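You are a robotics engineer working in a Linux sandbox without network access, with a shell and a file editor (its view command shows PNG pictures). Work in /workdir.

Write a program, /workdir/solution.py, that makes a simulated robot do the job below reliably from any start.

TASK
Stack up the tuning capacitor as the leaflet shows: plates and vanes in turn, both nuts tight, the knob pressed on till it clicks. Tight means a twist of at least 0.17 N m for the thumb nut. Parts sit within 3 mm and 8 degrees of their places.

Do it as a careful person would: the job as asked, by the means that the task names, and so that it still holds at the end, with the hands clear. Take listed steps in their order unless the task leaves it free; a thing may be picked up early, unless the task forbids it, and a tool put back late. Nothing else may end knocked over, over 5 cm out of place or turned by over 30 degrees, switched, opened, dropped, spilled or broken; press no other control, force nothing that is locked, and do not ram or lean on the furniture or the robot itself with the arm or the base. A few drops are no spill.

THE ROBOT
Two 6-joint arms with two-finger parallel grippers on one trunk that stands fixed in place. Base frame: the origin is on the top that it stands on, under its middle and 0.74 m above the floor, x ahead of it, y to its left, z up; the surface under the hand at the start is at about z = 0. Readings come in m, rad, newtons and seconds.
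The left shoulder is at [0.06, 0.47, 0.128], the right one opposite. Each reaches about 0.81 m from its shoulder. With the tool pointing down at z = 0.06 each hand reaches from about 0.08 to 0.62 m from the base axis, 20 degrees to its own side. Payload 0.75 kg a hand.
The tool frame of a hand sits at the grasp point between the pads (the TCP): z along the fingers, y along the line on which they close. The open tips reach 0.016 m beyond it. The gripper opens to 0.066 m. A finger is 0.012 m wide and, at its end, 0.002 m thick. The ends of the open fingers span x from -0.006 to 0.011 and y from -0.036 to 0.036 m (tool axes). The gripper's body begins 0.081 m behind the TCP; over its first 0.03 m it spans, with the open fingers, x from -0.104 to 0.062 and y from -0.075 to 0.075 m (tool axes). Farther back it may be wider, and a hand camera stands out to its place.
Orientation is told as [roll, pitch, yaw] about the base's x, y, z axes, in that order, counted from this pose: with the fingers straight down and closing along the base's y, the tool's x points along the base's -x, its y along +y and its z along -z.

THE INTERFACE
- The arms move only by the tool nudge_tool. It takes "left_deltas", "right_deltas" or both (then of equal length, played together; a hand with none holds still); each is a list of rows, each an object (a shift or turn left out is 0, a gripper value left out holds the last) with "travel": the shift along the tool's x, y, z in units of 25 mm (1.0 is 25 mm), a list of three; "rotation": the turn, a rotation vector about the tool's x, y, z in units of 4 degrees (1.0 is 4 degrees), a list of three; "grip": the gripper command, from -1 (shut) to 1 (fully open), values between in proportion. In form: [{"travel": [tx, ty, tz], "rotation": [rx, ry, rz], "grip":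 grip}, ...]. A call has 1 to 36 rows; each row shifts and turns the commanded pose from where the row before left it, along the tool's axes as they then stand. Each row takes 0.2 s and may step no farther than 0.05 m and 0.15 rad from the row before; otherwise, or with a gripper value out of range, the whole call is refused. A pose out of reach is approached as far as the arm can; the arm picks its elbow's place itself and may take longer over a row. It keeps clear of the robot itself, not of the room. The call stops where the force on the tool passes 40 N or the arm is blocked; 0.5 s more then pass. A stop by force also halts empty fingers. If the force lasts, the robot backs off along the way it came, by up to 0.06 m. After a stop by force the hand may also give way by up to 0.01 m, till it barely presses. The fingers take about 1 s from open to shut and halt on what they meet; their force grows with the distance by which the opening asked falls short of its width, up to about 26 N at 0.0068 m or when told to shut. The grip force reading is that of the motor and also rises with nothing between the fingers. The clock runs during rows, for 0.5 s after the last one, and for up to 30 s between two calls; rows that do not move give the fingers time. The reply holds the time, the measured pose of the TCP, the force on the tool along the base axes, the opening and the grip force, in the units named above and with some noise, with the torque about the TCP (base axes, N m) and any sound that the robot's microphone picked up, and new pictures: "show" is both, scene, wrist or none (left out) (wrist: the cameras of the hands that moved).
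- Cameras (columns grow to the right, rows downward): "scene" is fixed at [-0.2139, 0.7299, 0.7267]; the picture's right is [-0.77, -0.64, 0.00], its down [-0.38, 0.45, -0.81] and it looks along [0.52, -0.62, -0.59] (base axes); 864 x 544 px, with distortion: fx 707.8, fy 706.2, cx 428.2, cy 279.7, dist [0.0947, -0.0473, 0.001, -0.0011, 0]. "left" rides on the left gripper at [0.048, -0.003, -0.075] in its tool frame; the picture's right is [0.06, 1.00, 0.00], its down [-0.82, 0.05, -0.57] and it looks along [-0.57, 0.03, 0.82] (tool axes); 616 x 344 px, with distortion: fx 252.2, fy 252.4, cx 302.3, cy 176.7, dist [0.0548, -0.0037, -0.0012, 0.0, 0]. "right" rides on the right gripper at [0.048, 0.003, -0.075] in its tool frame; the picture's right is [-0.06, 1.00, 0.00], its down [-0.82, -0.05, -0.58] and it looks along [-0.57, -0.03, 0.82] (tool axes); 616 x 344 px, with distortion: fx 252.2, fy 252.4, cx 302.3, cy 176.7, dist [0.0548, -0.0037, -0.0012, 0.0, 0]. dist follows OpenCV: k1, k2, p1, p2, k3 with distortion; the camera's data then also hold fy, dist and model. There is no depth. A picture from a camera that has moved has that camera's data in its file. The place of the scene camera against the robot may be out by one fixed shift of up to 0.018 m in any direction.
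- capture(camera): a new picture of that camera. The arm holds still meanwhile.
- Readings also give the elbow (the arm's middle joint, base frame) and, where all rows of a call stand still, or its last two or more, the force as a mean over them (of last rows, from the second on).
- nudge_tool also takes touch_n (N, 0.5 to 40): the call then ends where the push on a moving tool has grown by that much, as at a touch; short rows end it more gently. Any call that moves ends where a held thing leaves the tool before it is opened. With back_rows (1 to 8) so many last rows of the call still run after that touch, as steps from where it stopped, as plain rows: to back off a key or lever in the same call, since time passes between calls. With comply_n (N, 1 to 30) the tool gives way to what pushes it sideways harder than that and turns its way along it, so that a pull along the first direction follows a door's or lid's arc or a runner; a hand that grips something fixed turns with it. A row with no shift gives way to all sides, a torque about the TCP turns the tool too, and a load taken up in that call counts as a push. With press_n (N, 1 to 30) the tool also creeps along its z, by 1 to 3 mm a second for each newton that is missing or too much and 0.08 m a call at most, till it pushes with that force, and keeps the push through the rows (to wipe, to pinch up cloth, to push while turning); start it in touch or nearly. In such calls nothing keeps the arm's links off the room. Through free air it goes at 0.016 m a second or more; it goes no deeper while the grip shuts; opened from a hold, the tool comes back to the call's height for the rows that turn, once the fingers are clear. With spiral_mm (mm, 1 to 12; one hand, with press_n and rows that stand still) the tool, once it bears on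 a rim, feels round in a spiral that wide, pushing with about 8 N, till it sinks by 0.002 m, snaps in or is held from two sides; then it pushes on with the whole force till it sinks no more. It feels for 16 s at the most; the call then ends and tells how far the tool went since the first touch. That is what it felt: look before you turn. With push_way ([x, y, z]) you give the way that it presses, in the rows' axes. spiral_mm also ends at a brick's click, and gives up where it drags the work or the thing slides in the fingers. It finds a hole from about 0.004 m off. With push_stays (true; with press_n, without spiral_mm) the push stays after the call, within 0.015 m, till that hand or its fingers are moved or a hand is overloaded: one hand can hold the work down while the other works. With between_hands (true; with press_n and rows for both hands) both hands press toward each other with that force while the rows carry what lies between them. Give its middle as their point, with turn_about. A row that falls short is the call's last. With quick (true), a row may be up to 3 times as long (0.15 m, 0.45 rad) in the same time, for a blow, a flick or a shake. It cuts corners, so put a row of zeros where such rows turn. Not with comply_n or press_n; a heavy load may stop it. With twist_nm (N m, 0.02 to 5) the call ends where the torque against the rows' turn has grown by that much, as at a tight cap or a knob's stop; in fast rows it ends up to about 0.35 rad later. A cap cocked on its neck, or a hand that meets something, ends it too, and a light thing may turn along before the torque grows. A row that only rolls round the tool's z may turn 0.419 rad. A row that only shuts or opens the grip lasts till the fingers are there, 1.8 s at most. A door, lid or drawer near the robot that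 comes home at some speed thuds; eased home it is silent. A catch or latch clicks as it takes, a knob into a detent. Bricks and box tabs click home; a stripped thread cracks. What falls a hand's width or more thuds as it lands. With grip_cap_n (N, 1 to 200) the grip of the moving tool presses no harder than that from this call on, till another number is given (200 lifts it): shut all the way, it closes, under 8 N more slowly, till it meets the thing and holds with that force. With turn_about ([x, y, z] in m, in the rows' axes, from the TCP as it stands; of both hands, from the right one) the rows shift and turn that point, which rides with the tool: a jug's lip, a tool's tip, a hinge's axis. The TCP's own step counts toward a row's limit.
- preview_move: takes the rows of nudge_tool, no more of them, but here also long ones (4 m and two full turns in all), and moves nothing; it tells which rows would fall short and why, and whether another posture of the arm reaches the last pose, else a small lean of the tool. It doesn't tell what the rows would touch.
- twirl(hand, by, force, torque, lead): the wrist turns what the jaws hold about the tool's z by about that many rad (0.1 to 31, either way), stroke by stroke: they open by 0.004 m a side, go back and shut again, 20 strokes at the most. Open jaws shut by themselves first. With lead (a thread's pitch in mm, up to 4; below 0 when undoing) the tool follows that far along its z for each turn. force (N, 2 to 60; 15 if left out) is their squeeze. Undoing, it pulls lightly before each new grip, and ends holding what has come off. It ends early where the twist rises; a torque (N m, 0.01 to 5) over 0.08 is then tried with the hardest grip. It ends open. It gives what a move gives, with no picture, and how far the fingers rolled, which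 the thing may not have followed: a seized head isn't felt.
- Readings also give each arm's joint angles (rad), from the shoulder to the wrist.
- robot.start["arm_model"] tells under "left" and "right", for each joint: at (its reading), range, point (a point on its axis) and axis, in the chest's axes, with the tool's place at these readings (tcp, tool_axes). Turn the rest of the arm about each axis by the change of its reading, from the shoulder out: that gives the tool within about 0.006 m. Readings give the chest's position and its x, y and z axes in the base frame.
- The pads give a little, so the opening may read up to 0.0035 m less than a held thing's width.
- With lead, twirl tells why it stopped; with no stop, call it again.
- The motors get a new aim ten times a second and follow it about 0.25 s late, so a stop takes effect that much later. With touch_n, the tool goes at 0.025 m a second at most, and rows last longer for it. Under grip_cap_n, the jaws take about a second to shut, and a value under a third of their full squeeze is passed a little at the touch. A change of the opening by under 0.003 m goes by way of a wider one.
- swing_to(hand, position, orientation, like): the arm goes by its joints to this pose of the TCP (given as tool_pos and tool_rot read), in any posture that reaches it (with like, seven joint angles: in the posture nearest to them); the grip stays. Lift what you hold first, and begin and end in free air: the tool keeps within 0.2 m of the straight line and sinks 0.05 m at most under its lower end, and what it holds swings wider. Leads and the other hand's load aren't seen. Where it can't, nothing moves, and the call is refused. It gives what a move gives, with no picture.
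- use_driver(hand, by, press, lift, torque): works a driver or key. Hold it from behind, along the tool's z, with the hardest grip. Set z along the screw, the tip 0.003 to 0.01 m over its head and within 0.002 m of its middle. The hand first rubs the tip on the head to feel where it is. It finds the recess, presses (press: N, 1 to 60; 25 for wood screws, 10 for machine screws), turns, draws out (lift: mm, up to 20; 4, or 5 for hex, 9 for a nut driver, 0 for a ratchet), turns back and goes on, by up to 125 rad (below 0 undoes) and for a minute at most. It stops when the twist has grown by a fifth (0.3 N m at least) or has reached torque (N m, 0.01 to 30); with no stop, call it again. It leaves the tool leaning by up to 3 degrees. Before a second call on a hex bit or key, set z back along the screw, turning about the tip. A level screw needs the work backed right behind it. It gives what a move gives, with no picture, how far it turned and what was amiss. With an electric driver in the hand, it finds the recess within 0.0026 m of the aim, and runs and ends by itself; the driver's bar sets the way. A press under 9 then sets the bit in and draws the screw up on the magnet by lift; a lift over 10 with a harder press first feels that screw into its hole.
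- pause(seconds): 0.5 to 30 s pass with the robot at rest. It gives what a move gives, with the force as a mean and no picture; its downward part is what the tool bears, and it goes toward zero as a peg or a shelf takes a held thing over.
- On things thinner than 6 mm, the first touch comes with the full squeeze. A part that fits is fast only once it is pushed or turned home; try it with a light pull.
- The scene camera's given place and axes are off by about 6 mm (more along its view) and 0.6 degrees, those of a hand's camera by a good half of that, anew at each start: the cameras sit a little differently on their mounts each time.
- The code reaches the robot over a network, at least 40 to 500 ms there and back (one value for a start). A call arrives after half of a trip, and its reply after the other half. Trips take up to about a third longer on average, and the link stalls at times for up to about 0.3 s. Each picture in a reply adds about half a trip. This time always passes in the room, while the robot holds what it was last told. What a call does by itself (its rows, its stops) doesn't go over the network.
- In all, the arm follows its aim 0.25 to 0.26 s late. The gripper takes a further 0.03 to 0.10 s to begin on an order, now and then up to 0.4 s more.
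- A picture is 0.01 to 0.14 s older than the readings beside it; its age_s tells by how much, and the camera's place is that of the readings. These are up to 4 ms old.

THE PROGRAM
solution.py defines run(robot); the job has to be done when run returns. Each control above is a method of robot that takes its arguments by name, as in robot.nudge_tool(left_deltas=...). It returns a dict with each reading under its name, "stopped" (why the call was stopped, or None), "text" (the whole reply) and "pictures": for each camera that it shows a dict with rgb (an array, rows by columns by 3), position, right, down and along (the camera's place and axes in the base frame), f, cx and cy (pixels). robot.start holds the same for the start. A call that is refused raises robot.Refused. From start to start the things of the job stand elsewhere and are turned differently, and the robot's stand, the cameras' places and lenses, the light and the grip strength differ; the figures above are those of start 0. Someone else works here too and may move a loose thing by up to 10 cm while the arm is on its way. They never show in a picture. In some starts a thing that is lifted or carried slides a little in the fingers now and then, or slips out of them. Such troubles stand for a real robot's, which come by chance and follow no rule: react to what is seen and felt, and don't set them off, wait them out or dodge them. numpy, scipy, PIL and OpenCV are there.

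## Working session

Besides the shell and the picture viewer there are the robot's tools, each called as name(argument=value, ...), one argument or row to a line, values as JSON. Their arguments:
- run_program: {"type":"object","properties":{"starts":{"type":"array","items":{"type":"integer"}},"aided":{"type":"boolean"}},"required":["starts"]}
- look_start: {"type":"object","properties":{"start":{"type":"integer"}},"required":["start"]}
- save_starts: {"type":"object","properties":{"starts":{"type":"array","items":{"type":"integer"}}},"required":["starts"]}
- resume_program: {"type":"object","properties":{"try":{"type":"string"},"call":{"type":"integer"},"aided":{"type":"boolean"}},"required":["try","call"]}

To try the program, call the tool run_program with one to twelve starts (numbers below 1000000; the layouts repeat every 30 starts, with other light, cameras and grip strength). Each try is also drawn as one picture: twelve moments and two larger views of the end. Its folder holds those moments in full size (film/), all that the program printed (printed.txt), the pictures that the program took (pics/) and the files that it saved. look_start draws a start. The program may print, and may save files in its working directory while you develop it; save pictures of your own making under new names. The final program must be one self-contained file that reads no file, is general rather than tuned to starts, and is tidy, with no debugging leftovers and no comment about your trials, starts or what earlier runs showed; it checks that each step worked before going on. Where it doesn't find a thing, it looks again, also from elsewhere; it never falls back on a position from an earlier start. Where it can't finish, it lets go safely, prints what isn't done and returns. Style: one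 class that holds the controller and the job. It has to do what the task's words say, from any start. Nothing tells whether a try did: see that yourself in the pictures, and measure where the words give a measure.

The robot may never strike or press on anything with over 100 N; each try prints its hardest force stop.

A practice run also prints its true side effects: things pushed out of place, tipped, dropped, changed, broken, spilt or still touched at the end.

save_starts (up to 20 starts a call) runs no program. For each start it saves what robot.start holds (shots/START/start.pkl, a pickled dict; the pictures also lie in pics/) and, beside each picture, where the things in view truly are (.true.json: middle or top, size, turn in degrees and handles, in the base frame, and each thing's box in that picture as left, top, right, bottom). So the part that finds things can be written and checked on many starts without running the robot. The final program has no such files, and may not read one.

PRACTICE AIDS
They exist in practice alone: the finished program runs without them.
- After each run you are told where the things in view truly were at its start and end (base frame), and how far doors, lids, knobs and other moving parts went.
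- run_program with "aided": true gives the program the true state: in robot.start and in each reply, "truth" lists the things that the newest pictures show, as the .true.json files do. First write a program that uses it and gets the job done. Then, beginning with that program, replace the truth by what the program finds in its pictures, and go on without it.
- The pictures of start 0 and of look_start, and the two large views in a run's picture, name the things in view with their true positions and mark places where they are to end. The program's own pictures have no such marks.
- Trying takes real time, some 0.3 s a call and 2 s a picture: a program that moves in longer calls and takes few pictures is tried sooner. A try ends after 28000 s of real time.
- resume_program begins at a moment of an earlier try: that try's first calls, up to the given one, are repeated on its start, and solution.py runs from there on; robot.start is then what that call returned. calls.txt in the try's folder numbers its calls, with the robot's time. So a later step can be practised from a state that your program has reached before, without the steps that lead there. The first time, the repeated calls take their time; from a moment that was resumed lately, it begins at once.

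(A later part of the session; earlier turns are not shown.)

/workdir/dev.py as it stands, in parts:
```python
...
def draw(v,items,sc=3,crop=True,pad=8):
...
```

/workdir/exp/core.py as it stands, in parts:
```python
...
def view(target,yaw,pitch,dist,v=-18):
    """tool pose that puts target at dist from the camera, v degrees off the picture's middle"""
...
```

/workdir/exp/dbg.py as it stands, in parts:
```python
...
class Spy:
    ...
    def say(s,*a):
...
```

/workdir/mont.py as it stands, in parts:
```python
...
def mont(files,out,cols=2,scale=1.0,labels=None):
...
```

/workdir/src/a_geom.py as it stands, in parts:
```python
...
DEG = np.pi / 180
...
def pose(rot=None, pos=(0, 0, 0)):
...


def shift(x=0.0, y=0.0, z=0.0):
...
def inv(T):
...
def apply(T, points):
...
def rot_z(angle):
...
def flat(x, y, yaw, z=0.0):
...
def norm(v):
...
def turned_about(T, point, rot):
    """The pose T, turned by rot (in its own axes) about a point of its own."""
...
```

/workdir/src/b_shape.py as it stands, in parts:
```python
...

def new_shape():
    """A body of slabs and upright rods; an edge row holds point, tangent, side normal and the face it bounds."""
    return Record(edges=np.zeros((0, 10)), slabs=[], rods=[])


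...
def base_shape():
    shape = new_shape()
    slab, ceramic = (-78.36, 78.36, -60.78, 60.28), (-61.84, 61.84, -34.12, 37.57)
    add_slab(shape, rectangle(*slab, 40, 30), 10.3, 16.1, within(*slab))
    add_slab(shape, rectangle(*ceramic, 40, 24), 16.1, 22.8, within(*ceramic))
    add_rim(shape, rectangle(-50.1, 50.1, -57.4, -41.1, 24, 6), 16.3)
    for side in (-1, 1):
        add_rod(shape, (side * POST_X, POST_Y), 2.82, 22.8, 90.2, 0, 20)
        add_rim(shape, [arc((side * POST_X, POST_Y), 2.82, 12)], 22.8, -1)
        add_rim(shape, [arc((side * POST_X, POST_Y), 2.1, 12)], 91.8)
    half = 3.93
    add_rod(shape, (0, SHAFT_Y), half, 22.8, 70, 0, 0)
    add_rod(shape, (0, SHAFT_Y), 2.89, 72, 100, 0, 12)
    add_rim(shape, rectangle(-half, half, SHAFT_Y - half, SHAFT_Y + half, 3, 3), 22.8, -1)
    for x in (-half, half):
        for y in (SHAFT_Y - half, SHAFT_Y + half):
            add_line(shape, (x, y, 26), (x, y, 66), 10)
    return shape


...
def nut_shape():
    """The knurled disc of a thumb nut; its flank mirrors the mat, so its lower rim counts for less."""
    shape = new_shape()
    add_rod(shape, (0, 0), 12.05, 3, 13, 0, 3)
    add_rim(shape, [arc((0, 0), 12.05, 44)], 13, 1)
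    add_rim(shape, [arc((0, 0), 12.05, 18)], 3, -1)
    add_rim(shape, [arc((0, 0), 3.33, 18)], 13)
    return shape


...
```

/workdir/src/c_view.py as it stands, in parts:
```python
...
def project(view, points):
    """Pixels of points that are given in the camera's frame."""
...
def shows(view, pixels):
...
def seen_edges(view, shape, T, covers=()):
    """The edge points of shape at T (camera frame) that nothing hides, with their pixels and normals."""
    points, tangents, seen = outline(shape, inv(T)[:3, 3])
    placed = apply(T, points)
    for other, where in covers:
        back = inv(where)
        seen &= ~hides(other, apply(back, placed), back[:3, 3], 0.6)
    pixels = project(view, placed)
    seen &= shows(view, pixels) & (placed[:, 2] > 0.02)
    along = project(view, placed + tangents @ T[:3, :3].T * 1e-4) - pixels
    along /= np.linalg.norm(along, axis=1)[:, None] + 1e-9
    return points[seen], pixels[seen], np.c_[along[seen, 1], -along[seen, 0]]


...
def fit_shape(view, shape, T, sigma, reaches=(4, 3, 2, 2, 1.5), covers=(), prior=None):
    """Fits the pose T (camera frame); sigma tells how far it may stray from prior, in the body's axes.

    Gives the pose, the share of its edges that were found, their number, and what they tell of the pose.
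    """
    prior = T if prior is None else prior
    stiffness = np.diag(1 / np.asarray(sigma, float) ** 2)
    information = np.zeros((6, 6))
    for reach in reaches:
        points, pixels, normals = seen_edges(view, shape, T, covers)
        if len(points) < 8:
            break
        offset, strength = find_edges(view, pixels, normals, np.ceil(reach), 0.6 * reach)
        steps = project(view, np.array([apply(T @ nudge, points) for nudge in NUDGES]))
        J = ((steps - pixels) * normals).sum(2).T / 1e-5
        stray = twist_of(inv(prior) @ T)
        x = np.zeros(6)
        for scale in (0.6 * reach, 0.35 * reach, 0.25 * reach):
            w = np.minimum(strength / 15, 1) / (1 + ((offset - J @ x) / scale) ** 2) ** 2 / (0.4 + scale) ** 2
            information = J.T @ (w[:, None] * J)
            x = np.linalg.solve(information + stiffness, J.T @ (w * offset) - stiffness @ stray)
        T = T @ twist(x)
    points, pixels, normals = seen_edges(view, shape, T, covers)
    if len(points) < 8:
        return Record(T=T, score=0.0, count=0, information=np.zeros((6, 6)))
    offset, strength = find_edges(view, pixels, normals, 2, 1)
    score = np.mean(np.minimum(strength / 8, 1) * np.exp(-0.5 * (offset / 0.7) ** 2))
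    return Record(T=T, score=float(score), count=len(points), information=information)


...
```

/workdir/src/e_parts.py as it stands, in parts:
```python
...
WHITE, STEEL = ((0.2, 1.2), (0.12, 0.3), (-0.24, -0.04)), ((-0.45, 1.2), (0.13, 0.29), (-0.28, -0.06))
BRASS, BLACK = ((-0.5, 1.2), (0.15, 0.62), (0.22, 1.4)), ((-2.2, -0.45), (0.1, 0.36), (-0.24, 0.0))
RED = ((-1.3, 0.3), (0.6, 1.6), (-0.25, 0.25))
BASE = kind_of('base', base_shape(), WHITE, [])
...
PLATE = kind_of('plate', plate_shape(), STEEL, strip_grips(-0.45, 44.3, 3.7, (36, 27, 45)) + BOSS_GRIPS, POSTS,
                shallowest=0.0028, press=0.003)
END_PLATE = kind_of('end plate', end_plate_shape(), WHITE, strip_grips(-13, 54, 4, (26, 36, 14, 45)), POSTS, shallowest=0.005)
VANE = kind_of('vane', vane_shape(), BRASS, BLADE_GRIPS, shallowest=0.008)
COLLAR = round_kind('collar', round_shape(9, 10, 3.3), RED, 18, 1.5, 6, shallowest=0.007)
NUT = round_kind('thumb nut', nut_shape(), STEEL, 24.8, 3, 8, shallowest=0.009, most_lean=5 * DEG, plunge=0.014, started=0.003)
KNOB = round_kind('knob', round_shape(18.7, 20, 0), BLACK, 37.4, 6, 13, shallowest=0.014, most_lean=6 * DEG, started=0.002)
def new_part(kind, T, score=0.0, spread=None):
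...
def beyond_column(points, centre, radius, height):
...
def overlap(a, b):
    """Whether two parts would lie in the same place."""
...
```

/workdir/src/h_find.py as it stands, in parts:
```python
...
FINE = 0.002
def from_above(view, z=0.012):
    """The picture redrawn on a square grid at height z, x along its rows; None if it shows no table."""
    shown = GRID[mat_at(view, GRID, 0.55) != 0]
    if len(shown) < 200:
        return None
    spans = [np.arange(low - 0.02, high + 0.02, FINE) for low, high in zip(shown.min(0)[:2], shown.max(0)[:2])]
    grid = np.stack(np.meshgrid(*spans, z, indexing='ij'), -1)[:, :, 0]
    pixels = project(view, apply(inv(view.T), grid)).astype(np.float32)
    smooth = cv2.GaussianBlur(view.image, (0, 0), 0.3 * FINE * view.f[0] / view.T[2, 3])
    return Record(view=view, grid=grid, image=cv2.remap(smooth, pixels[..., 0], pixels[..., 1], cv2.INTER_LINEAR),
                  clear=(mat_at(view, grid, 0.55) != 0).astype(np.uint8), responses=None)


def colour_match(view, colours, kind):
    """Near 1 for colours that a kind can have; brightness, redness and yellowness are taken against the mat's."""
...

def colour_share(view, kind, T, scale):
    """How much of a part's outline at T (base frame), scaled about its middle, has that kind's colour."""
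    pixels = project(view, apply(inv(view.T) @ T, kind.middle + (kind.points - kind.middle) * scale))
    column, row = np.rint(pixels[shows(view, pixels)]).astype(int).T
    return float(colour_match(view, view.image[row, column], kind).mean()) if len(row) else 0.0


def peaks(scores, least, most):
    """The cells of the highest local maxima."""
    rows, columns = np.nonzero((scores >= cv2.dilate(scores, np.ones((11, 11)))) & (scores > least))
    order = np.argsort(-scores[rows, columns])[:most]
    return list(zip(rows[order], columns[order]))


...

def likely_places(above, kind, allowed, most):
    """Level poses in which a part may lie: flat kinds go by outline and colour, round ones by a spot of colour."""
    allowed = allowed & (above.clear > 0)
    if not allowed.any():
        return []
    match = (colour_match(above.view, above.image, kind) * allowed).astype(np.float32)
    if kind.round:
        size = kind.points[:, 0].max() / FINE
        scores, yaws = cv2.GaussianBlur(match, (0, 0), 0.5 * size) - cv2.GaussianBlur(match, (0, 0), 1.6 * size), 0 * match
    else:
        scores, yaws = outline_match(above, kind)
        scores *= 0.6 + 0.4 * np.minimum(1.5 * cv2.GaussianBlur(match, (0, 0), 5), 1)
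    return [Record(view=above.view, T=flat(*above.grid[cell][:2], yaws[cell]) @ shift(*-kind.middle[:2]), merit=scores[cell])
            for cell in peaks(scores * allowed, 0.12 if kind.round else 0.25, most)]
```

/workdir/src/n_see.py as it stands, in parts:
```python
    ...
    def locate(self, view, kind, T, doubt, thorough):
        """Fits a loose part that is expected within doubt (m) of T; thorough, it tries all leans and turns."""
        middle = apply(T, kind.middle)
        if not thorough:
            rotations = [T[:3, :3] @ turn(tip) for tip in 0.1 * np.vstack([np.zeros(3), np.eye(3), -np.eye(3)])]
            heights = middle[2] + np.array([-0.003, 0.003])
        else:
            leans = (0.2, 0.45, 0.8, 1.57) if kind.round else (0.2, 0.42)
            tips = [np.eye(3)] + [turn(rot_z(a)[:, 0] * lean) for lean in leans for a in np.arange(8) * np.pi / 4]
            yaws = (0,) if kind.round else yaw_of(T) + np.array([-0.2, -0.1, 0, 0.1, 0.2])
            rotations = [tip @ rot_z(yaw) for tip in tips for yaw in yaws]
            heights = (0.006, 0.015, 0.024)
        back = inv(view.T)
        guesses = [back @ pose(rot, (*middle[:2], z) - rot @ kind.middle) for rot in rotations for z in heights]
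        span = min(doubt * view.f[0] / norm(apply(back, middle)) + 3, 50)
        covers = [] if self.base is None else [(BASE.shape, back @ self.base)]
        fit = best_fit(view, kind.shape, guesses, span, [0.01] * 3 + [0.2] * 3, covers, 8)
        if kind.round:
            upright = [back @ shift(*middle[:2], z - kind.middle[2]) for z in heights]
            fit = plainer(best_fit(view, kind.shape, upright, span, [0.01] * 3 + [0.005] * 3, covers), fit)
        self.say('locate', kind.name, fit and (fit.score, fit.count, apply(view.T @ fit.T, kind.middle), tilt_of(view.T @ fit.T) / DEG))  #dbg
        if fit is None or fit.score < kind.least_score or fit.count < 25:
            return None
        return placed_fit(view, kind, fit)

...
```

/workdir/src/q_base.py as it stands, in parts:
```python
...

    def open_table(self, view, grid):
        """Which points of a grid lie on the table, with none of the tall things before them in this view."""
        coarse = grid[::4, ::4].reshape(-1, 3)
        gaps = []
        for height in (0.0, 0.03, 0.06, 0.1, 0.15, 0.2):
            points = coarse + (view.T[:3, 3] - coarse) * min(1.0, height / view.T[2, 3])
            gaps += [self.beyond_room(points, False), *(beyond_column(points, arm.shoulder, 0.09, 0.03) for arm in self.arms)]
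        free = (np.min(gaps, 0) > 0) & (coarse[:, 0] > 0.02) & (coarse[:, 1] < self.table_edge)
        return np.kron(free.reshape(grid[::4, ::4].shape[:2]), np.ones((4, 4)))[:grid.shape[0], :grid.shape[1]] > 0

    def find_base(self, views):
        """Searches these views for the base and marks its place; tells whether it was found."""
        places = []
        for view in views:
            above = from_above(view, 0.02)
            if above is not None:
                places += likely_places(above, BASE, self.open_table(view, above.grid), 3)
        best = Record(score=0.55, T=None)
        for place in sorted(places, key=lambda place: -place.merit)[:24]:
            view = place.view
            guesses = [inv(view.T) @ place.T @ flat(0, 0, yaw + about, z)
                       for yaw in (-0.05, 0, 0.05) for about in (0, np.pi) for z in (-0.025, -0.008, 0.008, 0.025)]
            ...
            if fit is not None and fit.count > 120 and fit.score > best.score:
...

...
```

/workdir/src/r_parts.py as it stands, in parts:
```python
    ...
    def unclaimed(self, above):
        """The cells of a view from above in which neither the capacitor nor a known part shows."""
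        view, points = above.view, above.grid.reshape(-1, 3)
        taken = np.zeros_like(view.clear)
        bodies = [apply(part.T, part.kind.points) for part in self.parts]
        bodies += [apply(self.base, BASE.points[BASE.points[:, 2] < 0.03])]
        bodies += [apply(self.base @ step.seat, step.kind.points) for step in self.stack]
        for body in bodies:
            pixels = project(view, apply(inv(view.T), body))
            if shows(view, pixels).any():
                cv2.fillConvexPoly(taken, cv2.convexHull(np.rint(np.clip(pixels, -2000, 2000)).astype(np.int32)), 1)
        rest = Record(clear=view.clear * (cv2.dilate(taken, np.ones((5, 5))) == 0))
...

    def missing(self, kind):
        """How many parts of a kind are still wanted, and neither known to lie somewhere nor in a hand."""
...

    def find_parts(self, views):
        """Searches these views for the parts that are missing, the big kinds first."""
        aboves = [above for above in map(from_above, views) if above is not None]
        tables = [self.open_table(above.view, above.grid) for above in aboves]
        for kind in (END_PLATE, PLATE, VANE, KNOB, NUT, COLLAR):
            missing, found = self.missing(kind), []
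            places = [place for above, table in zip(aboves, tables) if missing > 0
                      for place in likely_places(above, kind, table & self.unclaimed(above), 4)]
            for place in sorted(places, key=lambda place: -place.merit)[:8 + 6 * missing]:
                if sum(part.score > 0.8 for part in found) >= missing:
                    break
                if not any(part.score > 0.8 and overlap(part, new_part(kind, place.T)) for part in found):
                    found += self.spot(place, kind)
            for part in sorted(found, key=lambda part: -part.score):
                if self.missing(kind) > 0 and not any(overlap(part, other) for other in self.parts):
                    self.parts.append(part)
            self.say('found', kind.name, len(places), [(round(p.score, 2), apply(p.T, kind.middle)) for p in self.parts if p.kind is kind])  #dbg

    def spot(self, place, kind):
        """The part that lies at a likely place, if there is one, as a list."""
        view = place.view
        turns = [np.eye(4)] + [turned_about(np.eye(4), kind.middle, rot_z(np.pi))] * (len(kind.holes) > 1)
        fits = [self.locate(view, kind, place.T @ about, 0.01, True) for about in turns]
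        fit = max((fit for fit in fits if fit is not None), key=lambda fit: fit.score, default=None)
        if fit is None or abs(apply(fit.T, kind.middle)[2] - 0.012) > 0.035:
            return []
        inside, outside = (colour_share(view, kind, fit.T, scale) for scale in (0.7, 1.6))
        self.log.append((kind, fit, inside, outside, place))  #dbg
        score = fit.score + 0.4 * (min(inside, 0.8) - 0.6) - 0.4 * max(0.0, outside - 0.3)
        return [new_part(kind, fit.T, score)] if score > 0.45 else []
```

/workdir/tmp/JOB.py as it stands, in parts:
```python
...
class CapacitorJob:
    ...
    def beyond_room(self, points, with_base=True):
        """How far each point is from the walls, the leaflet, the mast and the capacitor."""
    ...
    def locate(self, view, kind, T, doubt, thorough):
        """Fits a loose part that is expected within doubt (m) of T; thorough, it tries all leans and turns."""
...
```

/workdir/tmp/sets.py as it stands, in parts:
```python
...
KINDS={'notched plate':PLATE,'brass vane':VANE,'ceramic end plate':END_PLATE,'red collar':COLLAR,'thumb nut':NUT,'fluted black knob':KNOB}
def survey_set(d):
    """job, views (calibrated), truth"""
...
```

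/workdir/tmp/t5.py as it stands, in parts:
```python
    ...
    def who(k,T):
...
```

View /workdir/tmp/m1.png

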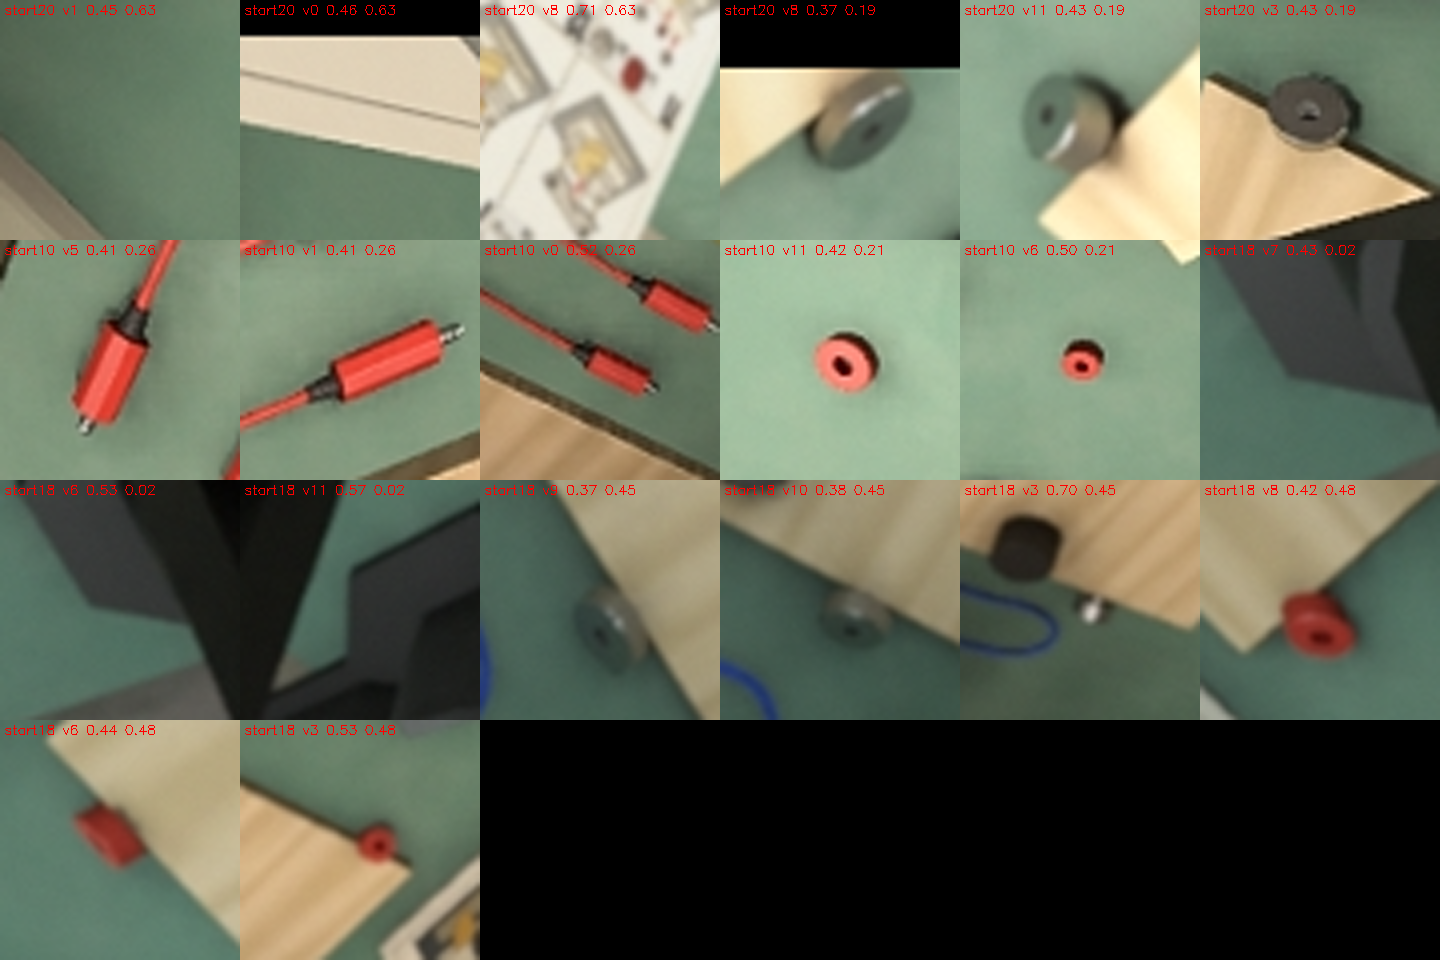

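```bash
cd /workdir && python3 - <<'E'
exec(open('tmp/sets.py').read())
for d,P in (('012_start20',[(0.192,-0.079,.011)]),('022_start18',[(.448,-.437,.011)])):
    j,V,TT=survey_set(d)
    for p in P:
        for vi,v in sorted(enumerate(V),key=lambda x:norm(x[1].T[:3,3]-p))[:5]:
            c=apply(inv(v.T),p);uv=project(v,c)
            if c[2]>0 and shows(v,uv):
                x,y=map(int,uv);C=cv2.blur(v.image,(3,3))[max(0,y-5):y+6,x-5:x+6].reshape(-1,3);r,g,b=(np.log(C+4)-v.mat_colour).T
                C=cv2.blur(v.image,(3,3))[v.mat];r2,g2,b2=(np.log(C+4)-v.mat_colour).T
                print(d,vi,*[np.percentile(a,[10,50,90]).round(2) for a in(g,r-g,g-b)],'mat',*[np.percentile(a,[2,98]).round(2) for a in(g2,r2-g2,g2-b2)])
E
```

```text
012_start20 8 [-0.44 -0.15 -0.04] [0.09 0.27 0.33] [-0.05  0.04  0.1 ] mat [-0.39  0.13] [-0.04  0.08] [-0.02  0.03]
012_start20 11 [-0.1  -0.    0.21] [0.09 0.25 0.31] [-0.09  0.02  0.07] mat [-0.37  0.27] [-0.03  0.08] [-0.04  0.02]
012_start20 3 [-0.55 -0.48 -0.25] [0.23 0.27 0.3 ] [-0.09 -0.06  0.02] mat [-0.38  0.13] [-0.04  0.06] [-0.01  0.02]
022_start18 9 [-0.32 -0.17  0.08] [0.05 0.2  0.31] [-0.07 -0.02  0.06] mat [-0.25  0.25] [-0.03  0.07] [-0.03  0.02]
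022_start18 10 [-0.38 -0.22  0.09] [0.09 0.22 0.32] [-0.03  0.01  0.09] mat [-0.42  0.26] [-0.04  0.06] [-0.03  0.03]
```

```bash
cd /workdir && python3 - <<'E'
def sub(p,a,b,n=1):
    s=open(p).read();assert s.count(a)>=1,(p,a);open(p,'w').write(s.replace(a,b) if n==0 else s.replace(a,b,n))
p='src/e_parts.py'
sub(p,"RED = ((-1.3, 0.3), (0.6, 1.6), (-0.25, 0.25))","RED, MIRRORING = ((-1.3, 0.3), (0.6, 1.6), (-0.25, 0.25)), ((-0.65, 1.2), (0.14, 0.28), (-0.28, 0.01))")
sub(p,"nut_shape(), STEEL,","nut_shape(), MIRRORING,")
p='src/h_find.py';s=open(p).read()
a=s.index('def colour_share');b=s.index('def peaks')
s=s[:a]+'''def silhouette(view, points):
    """The mask of the pixels that a convex body with these corners (base frame) covers."""
    mask, pixels = np.zeros_like(view.clear), project(view, apply(inv(view.T), points))
    if shows(view, pixels).any():
        cv2.fillConvexPoly(mask, cv2.convexHull(np.rint(np.clip(pixels, -2000, 2000)).astype(np.int32)), 1)
    return mask


def colour_merit(view, kind, T):
    """About 0 if a part at T (base frame) has its colour and that colour ends at its outline; else below."""
    body = silhouette(view, apply(T, kind.points))
    distance = cv2.distanceTransform(1 - body, cv2.DIST_L2, 3)
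    inside, around = (body > 0) & (view.clear > 0), (distance > 1.5) & (distance < 2.5 + np.sqrt(body.sum()) / 4) & (view.clear > 0)
    if not inside.any() or not around.any():
        return -1.0
    shares = [colour_match(view, view.image[where], kind).mean() for where in (inside, around)]
    return 0.6 * min(shares[0] - 0.6, 0.1) - (1.2 if kind is COLLAR else 0.5) * shares[1]


'''+s[b:]
open(p,'w').write(s)
p='src/r_parts.py';s=open(p).read()
a=s.index('        view, points = above.view');b=s.index('    def missing')
s=s[:a]+'''        bodies = [apply(part.T, part.kind.points) for part in self.parts]
        bodies += [apply(self.base, BASE.points[BASE.points[:, 2] < 0.03])]
        bodies += [apply(self.base @ step.seat, step.kind.points) for step in self.stack]
        taken = cv2.dilate(np.max([silhouette(above.view, body) for body in bodies], 0), np.ones((4, 4)))
        return shows(Record(clear=1 - taken), project(above.view, apply(inv(above.view.T), above.grid)))

'''+s[b:]
a=s.index('    def find_parts')
s=s[:a]+'''    def find_parts(self, views):
        """Searches these views for the parts that are missing, the big kinds first."""
        aboves = [above for above in map(from_above, views) if above is not None]
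        tables = [self.open_table(above.view, above.grid) for above in aboves]
        for kind in (END_PLATE, PLATE, VANE, KNOB, NUT, COLLAR):
            missing, places, found = self.missing(kind), [], []
            for above, table in zip(aboves, tables) if missing > 0 else ():
                above.allowed = table & self.unclaimed(above) & (above.clear > 0)
                places += likely_places(above, kind, 4)
            for place in sorted(places, key=lambda place: -place.merit)[:12 + 6 * missing]:
                if sum(part.score > 0.8 for part in found) >= missing:
                    break
                if not any(overlap(part, new_part(kind, place.T)) for part in found if part.score > 0.7 or kind.round):
                    found += self.spot(place, kind, aboves)
            for part in sorted(found, key=lambda part: -part.score):
                if part.score > 0.45 and self.missing(kind) > 0 and not any(overlap(part, other) for other in self.parts):
                    self.parts.append(part)
            self.log += found  #dbg
            self.say('found', kind.name, len(places), [(round(p.score, 2), apply(p.T, kind.middle)) for p in self.parts if p.kind is kind])  #dbg

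    def spot(self, place, kind, aboves):
        """The part at a likely place, scored by shape and colour (a small one in several views), as a list."""
        def judged(view, T):
            fit = self.locate(view, kind, T, 0.01, True)
            if fit is None or abs(apply(fit.T, kind.middle)[2] - 0.012) > 0.035:
                return new_part(kind, T, 0.3)
            return new_part(kind, fit.T, fit.score + colour_merit(view, kind, fit.T))

        turns = [np.eye(4)] + [turned_about(np.eye(4), kind.middle, rot_z(np.pi))] * (len(kind.holes) > 1)
        part = max((judged(place.view, place.T @ about) for about in turns), key=lambda part: part.score)
        if kind.round and part.score > 0.4:
            middle = apply(place.T, kind.middle)
            others = [above.view for above in aboves if above.view is not place.view and open_at(above, middle, kind.radius)]
            others = [judged(view, place.T) for view in sorted(others, key=lambda view: norm(view.T[:3, 3] - middle))[:2]]
            score = (sum(other.score for other in (part, *others)) + 0.2) / (1.3 + len(others))
            part = max((part, *others), key=lambda part: part.score)
            part.score = score
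        return [part]
'''
s=s.replace("found += self.spot(place, kind, aboves)","found.append(self.spot(place, kind, aboves))").replace("        return [part]\n","        return part\n").replace(" (a small one in several views), as a list.","; a small one is judged in several views.")
open(p,'w').write(s)
p='src/h_find.py'
sub(p,'def likely_places(above, kind, allowed, most):','''def open_at(above, point, radius):
    """Whether nearly all within radius of a point is open to be searched in this view from above."""
    near = np.linalg.norm(above.grid[..., :2] - point[:2], axis=-1) < radius
    return (above.allowed & near).sum() > 0.7 * np.pi * (radius / FINE) ** 2


def likely_places(above, kind, most):''')
sub(p,'''    allowed = allowed & (above.clear > 0)
    if not allowed.any():''','''    if not above.allowed.any():''')
sub(p,'kind) * allowed)','kind) * above.allowed)');sub(p,'scores * allowed,','scores * above.allowed,')
sub(p,'astype(np.uint8), responses=None)','astype(np.uint8), allowed=None, responses=None)')
p='src/q_base.py'
sub(p,'''                places += likely_places(above, BASE, self.open_table(view, above.grid), 3)
''','''                above.allowed = self.open_table(above)
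                places += likely_places(above, BASE, 3)
''')
s=open(p).read();a=s.index('    def open_table');b=s.index('    def find_base')
s=s[:a]+'''    def open_table(self, above):
        """The cells of a view from above that show the table, with none of the tall things before it."""
        coarse, eye = above.grid[1::3, 1::3], above.view.T[:3, 3]
        cells, gaps = coarse.reshape(-1, 3), []
        for height in (0.0, 0.03, 0.06, 0.1, 0.15, 0.2):
            points = cells + (eye - cells) * min(1.0, height / eye[2])
            gaps += [self.beyond_room(points, False) - 0.04 * height]
            gaps += [beyond_column(points, arm.shoulder, 0.1, 0.03) for arm in self.arms]
        free = (np.min(gaps, 0) > 0) & (cells[:, 0] > 0.02) & (cells[:, 1] < self.table_edge)
        free = cv2.resize(free.reshape(coarse.shape[:2]).astype(np.uint8), above.clear.shape[::-1])
        return free * above.clear > 0

'''+s[b:];open(p,'w').write(s)
p='src/r_parts.py'
sub(p,'self.open_table(above.view, above.grid)','self.open_table(above)');sub(p,' & (above.clear > 0)','')
p='tmp/t5.py';s=open(p).read();a=s.index("    txt+='\\n   false")
s=s[:a]+'''    txt+='   false: '+' '.join(f'{p.kind.name[:2]}{p.score:.2f}' for p in j.log if not who(p.kind,p.T) and p.score>.4)
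    print(txt)
''';open(p,'w').write(s)
E
(python3 tmp/t5.py 012_start9 012_start20 012_start22 012_start27 > tmp/o1 2>&1 & python3 tmp/t5.py 022_start0 022_start5 022_start10 022_start18 > tmp/o2 2>&1; wait); cat tmp/o1 tmp/o2
```

```text
012_start9 29s n=23 | en0.97 pl0.95 pl0.87 pl0.84 pl0.83 va0.97 va0.96 va0.94 va0.90 kn0.65 th0.83 th0.82 co0.96   false: 
012_start20 43s n=40 | en0.96 pl0.93 pl0.91 pl0.91 pl0.90 va0.96 va0.96 va0.94 va0.92 kn0.86 th0.82 th0.65!FALSE[0.6835 0.3577 0.0081] co0.80
   MISSED thumb nut [0.192, -0.079, 0.011] 48   false: th0.64 th0.62 th0.49 th0.51 th0.59 th0.51 th0.61 th0.65 th0.49 co0.59 co0.56 co0.57 co0.66 co0.51
012_start22 23s n=13 | en0.90 pl0.96 pl0.91 pl0.87 pl0.86 va0.95 va0.93 va0.91 va0.76 kn0.83 th0.86 th0.85 co0.90   false: 
012_start27 37s n=36 | en0.88 pl0.93 pl0.92 pl0.92 pl0.89 va0.96 va0.95 va0.93 va0.90 kn0.74 th0.87 th0.79 co0.89   false: kn0.51 kn0.53 kn0.66 th0.54 th0.55 th0.74 th0.61 th0.54 th0.45 th0.49 th0.50 th0.63 th0.56 th0.43 th0.60
022_start0 55s n=35 | en0.75 pl0.92 pl0.89 pl0.76 pl0.75 va0.98 va0.98 va0.97 va0.90 kn0.91 th0.89 th0.88 co0.93   false: en0.43 en0.58 en0.52
022_start5 28s n=26 | en0.85 pl0.97 pl0.95 pl0.94 pl0.93 va1.00 va0.96 va0.95 va0.93 kn0.73 th0.88 th0.83 co0.94   false: kn0.49 kn0.51 kn0.58
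022_start10 54s n=46 | en0.97 pl0.98 pl0.91 pl0.83 pl0.80 va1.00 va0.99 va0.95 va0.95 kn0.84 th0.89 th0.77 co0.88   false: pl0.45 th0.68 th0.66 th0.42 th0.40 th0.58 th0.47 th0.41 th0.58 th0.62 th0.59 th0.47 co0.58 co0.62 co0.59 co0.59
022_start18 38s n=48 | en0.84 pl0.93 pl0.93 pl0.90 pl0.85 va0.96 va0.92 va0.90 va0.82 kn0.71 th0.85 th0.70!FALSE[0.7401 0.3766 0.0037] co0.77
   MISSED thumb nut [0.448, -0.437, 0.011] 47   false: kn0.54 th0.55 th0.60 th0.70 th0.59 th0.56 th0.47 th0.47 th0.51 th0.47 th0.45 th0.46 co0.40 co0.53
```

```bash
cd /workdir && rm -f tmp/m1.png && cat > tmp/t6.py <<'E'
exec(open('tmp/sets.py').read())
ims=[];labs=[]
for d in sys.argv[2:]:
    j,V,TT=survey_set(d);K=[k for k in KINDS.values() if k.name.startswith(sys.argv[1])][0]
    for t in TT:
        k=KINDS[t['name']]
        if k is not K: j.parts.append(new_part(k,flat(*t['centre'][:2],t['yaw']*DEG,t['centre'][2]-.006)@shift(*-k.middle[:2])))
    P=[]
    for v in V:
        A=from_above(v);A.allowed=j.open_table(A)&j.unclaimed(A);P+=likely_places(A,K,4)
    for pl in sorted(P,key=lambda p:-p.merit)[:16]:
        v=pl.view;p=apply(pl.T,K.middle);t=min(TT,key=lambda t:norm(np.subtract(t['centre'][:2],p[:2])));ok=norm(np.subtract(t['centre'][:2],p[:2]))<.02 and KINDS[t['name']] is K
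        f=j.locate(v,K,pl.T,.01,True);T=f.T if f else pl.T
        im=draw(v,[(K.shape,inv(v.T)@T)],4,crop=False);uv=project(v,apply(inv(v.T),p));r=88;im=cv2.copyMakeBorder(im,r,r,r,r,0);x,y=map(int,uv*4)
        ims.append(im[y:y+2*r,x:x+2*r]);labs.append(f'{"T" if ok else "f"} {pl.merit:.2f} {f.score if f else 0:.2f} {colour_merit(v,K,T):.2f}')
mont(ims,'tmp/m1.png',8,1,labs)
E
python3 tmp/t6.py thumb 012_start20 022_start18 012_start27
```

```text
(no output)
```

View /workdir/tmp/m1.png

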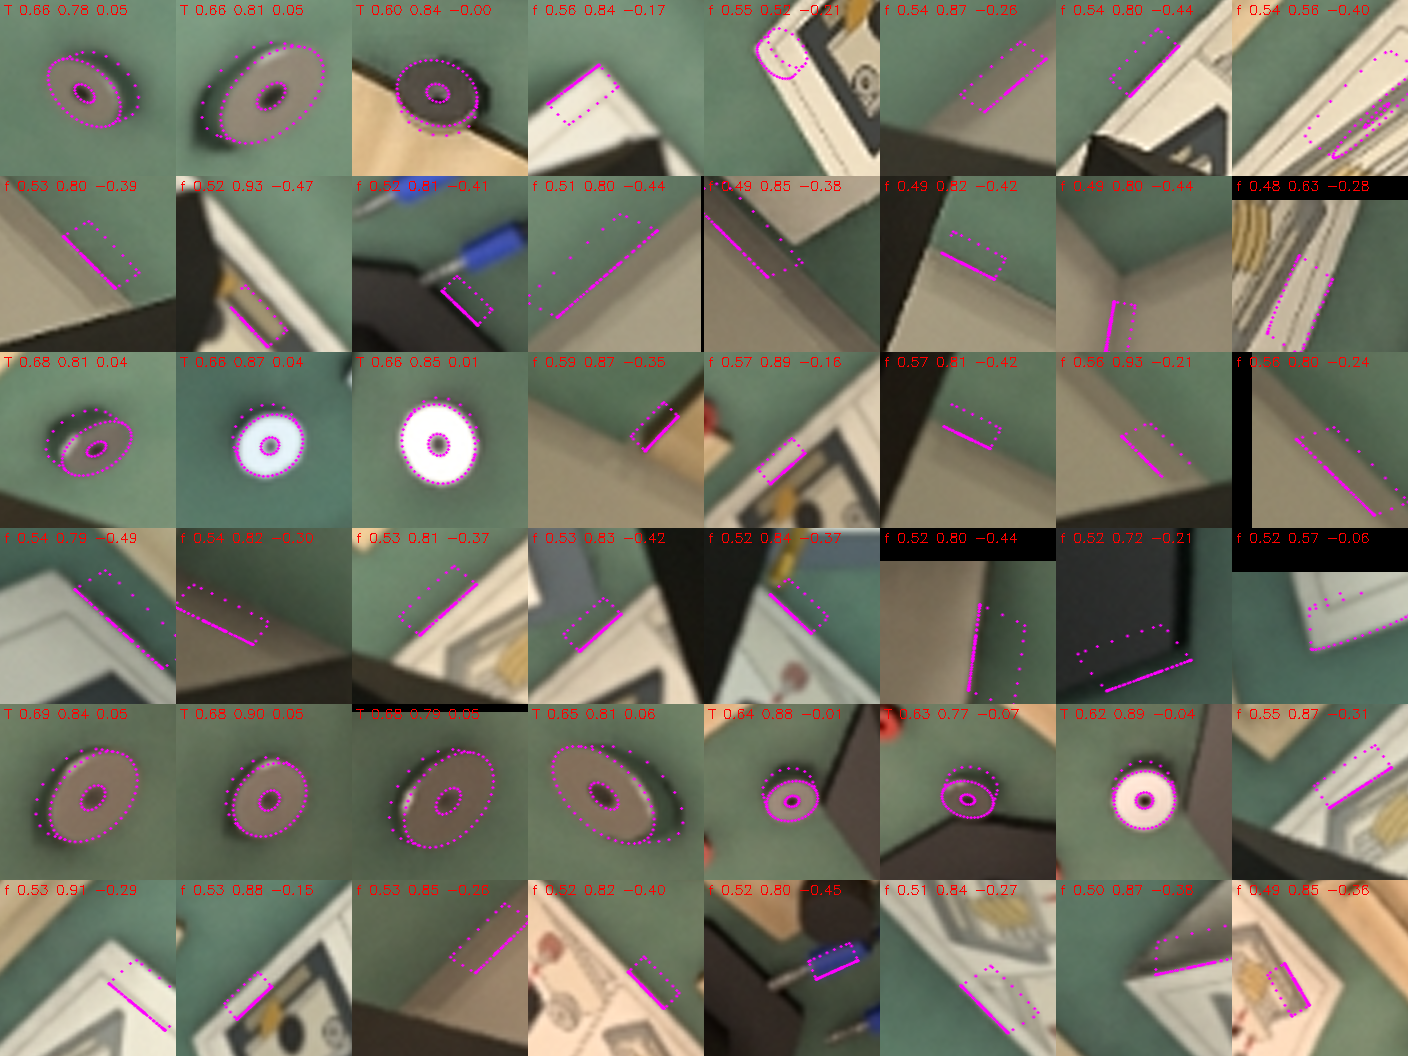

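```bash
cd /workdir && python3 - <<'E'
def sub(p,a,b,n=1):
    s=open(p).read();assert s.count(a)>=1,(p,a);open(p,'w').write(s.replace(a,b) if n==0 else s.replace(a,b,n))
p='src/b_shape.py'
sub(p,'def new_shape():','def new_shape(is_round=False):');sub(p,'slabs=[], rods=[])','slabs=[], rods=[], round=is_round)')
sub(p,'''bore):
    shape = new_shape()''','''bore):
    shape = new_shape(True)''')
sub(p,'''counts for less."""
    shape = new_shape()''','''counts for less."""
    shape = new_shape(True)''')
p='src/c_view.py'
sub(p,'''    score = np.mean(np.minimum(strength / 8, 1) * np.exp(-0.5 * (offset / 0.7) ** 2))
''','''    alike = (np.abs(normals @ normals.T) > 0.92).sum(1) if shape.round else np.ones(len(points))
    score = np.average(np.minimum(strength / 8, 1) * np.exp(-0.5 * (offset / 0.7) ** 2), weights=1 / np.maximum(alike, 4))
''')
sub(p,'''and what they tell of the pose.
''','''and what they tell of the pose.
    For a round body all directions count alike, so that one straight edge does not pass for it.
''')
p='src/h_find.py'
sub(p,"(colour_match(above.view, above.image, kind) * above.allowed).astype","colour_match(above.view, above.image, kind).astype")
sub(p,'''        scores, yaws = cv2.GaussianBlur(match, (0, 0), 0.5 * size) - cv2.GaussianBlur(match, (0, 0), 1.6 * size), 0 * match
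''','''        scores = cv2.GaussianBlur(match * above.allowed, (0, 0), 0.5 * size) - cv2.GaussianBlur(match, (0, 0), 1.4 * size)
        yaws = np.zeros_like(scores)
''')
sub(p,'cv2.GaussianBlur(match, (0, 0), 5)','cv2.GaussianBlur(match * above.allowed, (0, 0), 5)')
E
rm -f tmp/m1.png; python3 tmp/t6.py thumb 012_start20 022_start18 & (python3 tmp/t5.py 012_start20 012_start27  022_start10 022_start18 2>&1; wait)
```

```text
012_start20 37s n=30 | en0.96 pl0.93 pl0.91 pl0.91 pl0.90 va0.96 va0.96 va0.94 va0.92 kn0.87 th0.81 th0.63 co0.80   false: th0.42
012_start27 32s n=37 | en0.88 pl0.93 pl0.92 pl0.92 pl0.89 va0.96 va0.95 va0.93 va0.90 kn0.70 th0.87 th0.80 co0.90   false: th0.46 th0.48
022_start10 48s n=40 | en0.97 pl0.98 pl0.91 pl0.83 pl0.80 va1.00 va0.99 va0.95 va0.95 kn0.80 th0.88 th0.77 co0.88   false: pl0.45 th0.41 th0.54 co0.48
022_start18 39s n=48 | en0.84 pl0.93 pl0.93 pl0.90 pl0.85 va0.96 va0.92 va0.90 va0.82 kn0.72 th0.85 th0.66 co0.77   false: th0.44
```

View /workdir/tmp/m1.png

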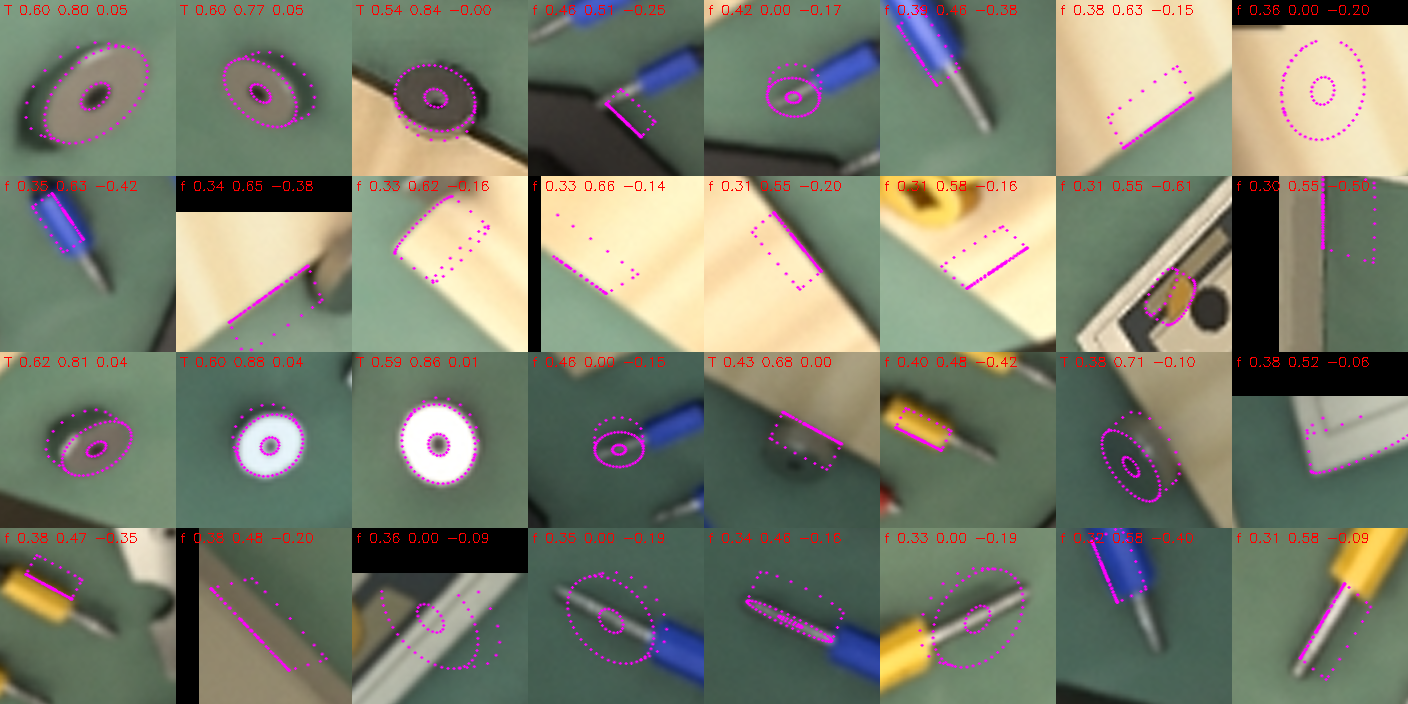

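```bash
cd /workdir && python3 - <<'E'
def sub(p,a,b,n=1):
    s=open(p).read();assert s.count(a)>=1,(p,a);open(p,'w').write(s.replace(a,b) if n==0 else s.replace(a,b,n))
p='src/c_view.py'
sub(p,'''    pixels = project(view, placed)
    seen &= shows(view, pixels) & (placed[:, 2] > 0.02)
    along = project(view, placed + tangents @ T[:3, :3].T * 1e-4) - pixels
''','''    pixels, tangents = project(view, placed), tangents @ T[:3, :3].T
    end_on = np.abs((tangents * placed).sum(1)) > 0.95 * np.linalg.norm(placed, axis=1)
    seen &= shows(view, pixels) & (placed[:, 2] > 0.02) & ~end_on
    along = project(view, placed + tangents * 1e-4) - pixels
''')
p='src/n_see.py'
sub(p,'np.array([-0.2, -0.1, 0, 0.1, 0.2])','np.array([-0.09, 0, 0.09])');sub(p,'heights = (0.006, 0.015, 0.024)','heights = (0.006, 0.014, 0.022) if kind.round else (0.008, 0.019)')
E
(python3 tmp/t5.py 012_start9 012_start20 012_start22 012_start27 > tmp/o1 2>&1 & python3 tmp/t5.py 022_start0 022_start5 022_start10 022_start18 > tmp/o2 2>&1; wait); cat tmp/o1 tmp/o2
```

```text
012_start9 32s n=28 | en0.97 pl0.95 pl0.87 pl0.85 pl0.84 va0.97 va0.96 va0.94 va0.90 kn0.67 th0.83 th0.82 co0.96   false: 
012_start20 34s n=31 | en0.96 pl0.93 pl0.92 pl0.91 pl0.90 va0.96 va0.96 va0.94 va0.92 kn0.87 th0.81 th0.62 co0.80   false: th0.42 th0.40 th0.40
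012_start22 27s n=25 | en0.90 pl0.96 pl0.91 pl0.87 pl0.87 va0.95 va0.92 va0.91 va0.77 kn0.78 th0.86 th0.85 co0.89   false: 
012_start27 33s n=37 | en0.87 pl0.93 pl0.93 pl0.93 pl0.90 va0.96 va0.95 va0.93 va0.89 kn0.70 th0.87 th0.80 co0.90   false: th0.46 th0.47 th0.44
022_start0 46s n=35 | en0.75 pl0.92 pl0.89 pl0.77 pl0.76 va0.98 va0.98 va0.97 va0.90 kn0.90 th0.89 th0.88 co0.93   false: en0.42 en0.56 en0.49
022_start5 29s n=27 | en0.85 pl0.97 pl0.95 pl0.94 pl0.93 va1.00 va0.96 va0.95 va0.93 kn0.73 th0.88 th0.83 co0.94   false: 
022_start10 43s n=43 | en0.98 pl0.98 pl0.91 pl0.84 pl0.80 va0.99 va0.99 va0.95 va0.95 kn0.81 th0.88 th0.77 co0.88   false: th0.59 th0.40 co0.47 co0.49 co0.48
022_start18 36s n=47 | en0.84 pl0.93 pl0.93 pl0.92 pl0.86 va0.96 va0.92 va0.91 va0.82 kn0.74 th0.85 th0.64 co0.77   false: th0.44 co0.42
```

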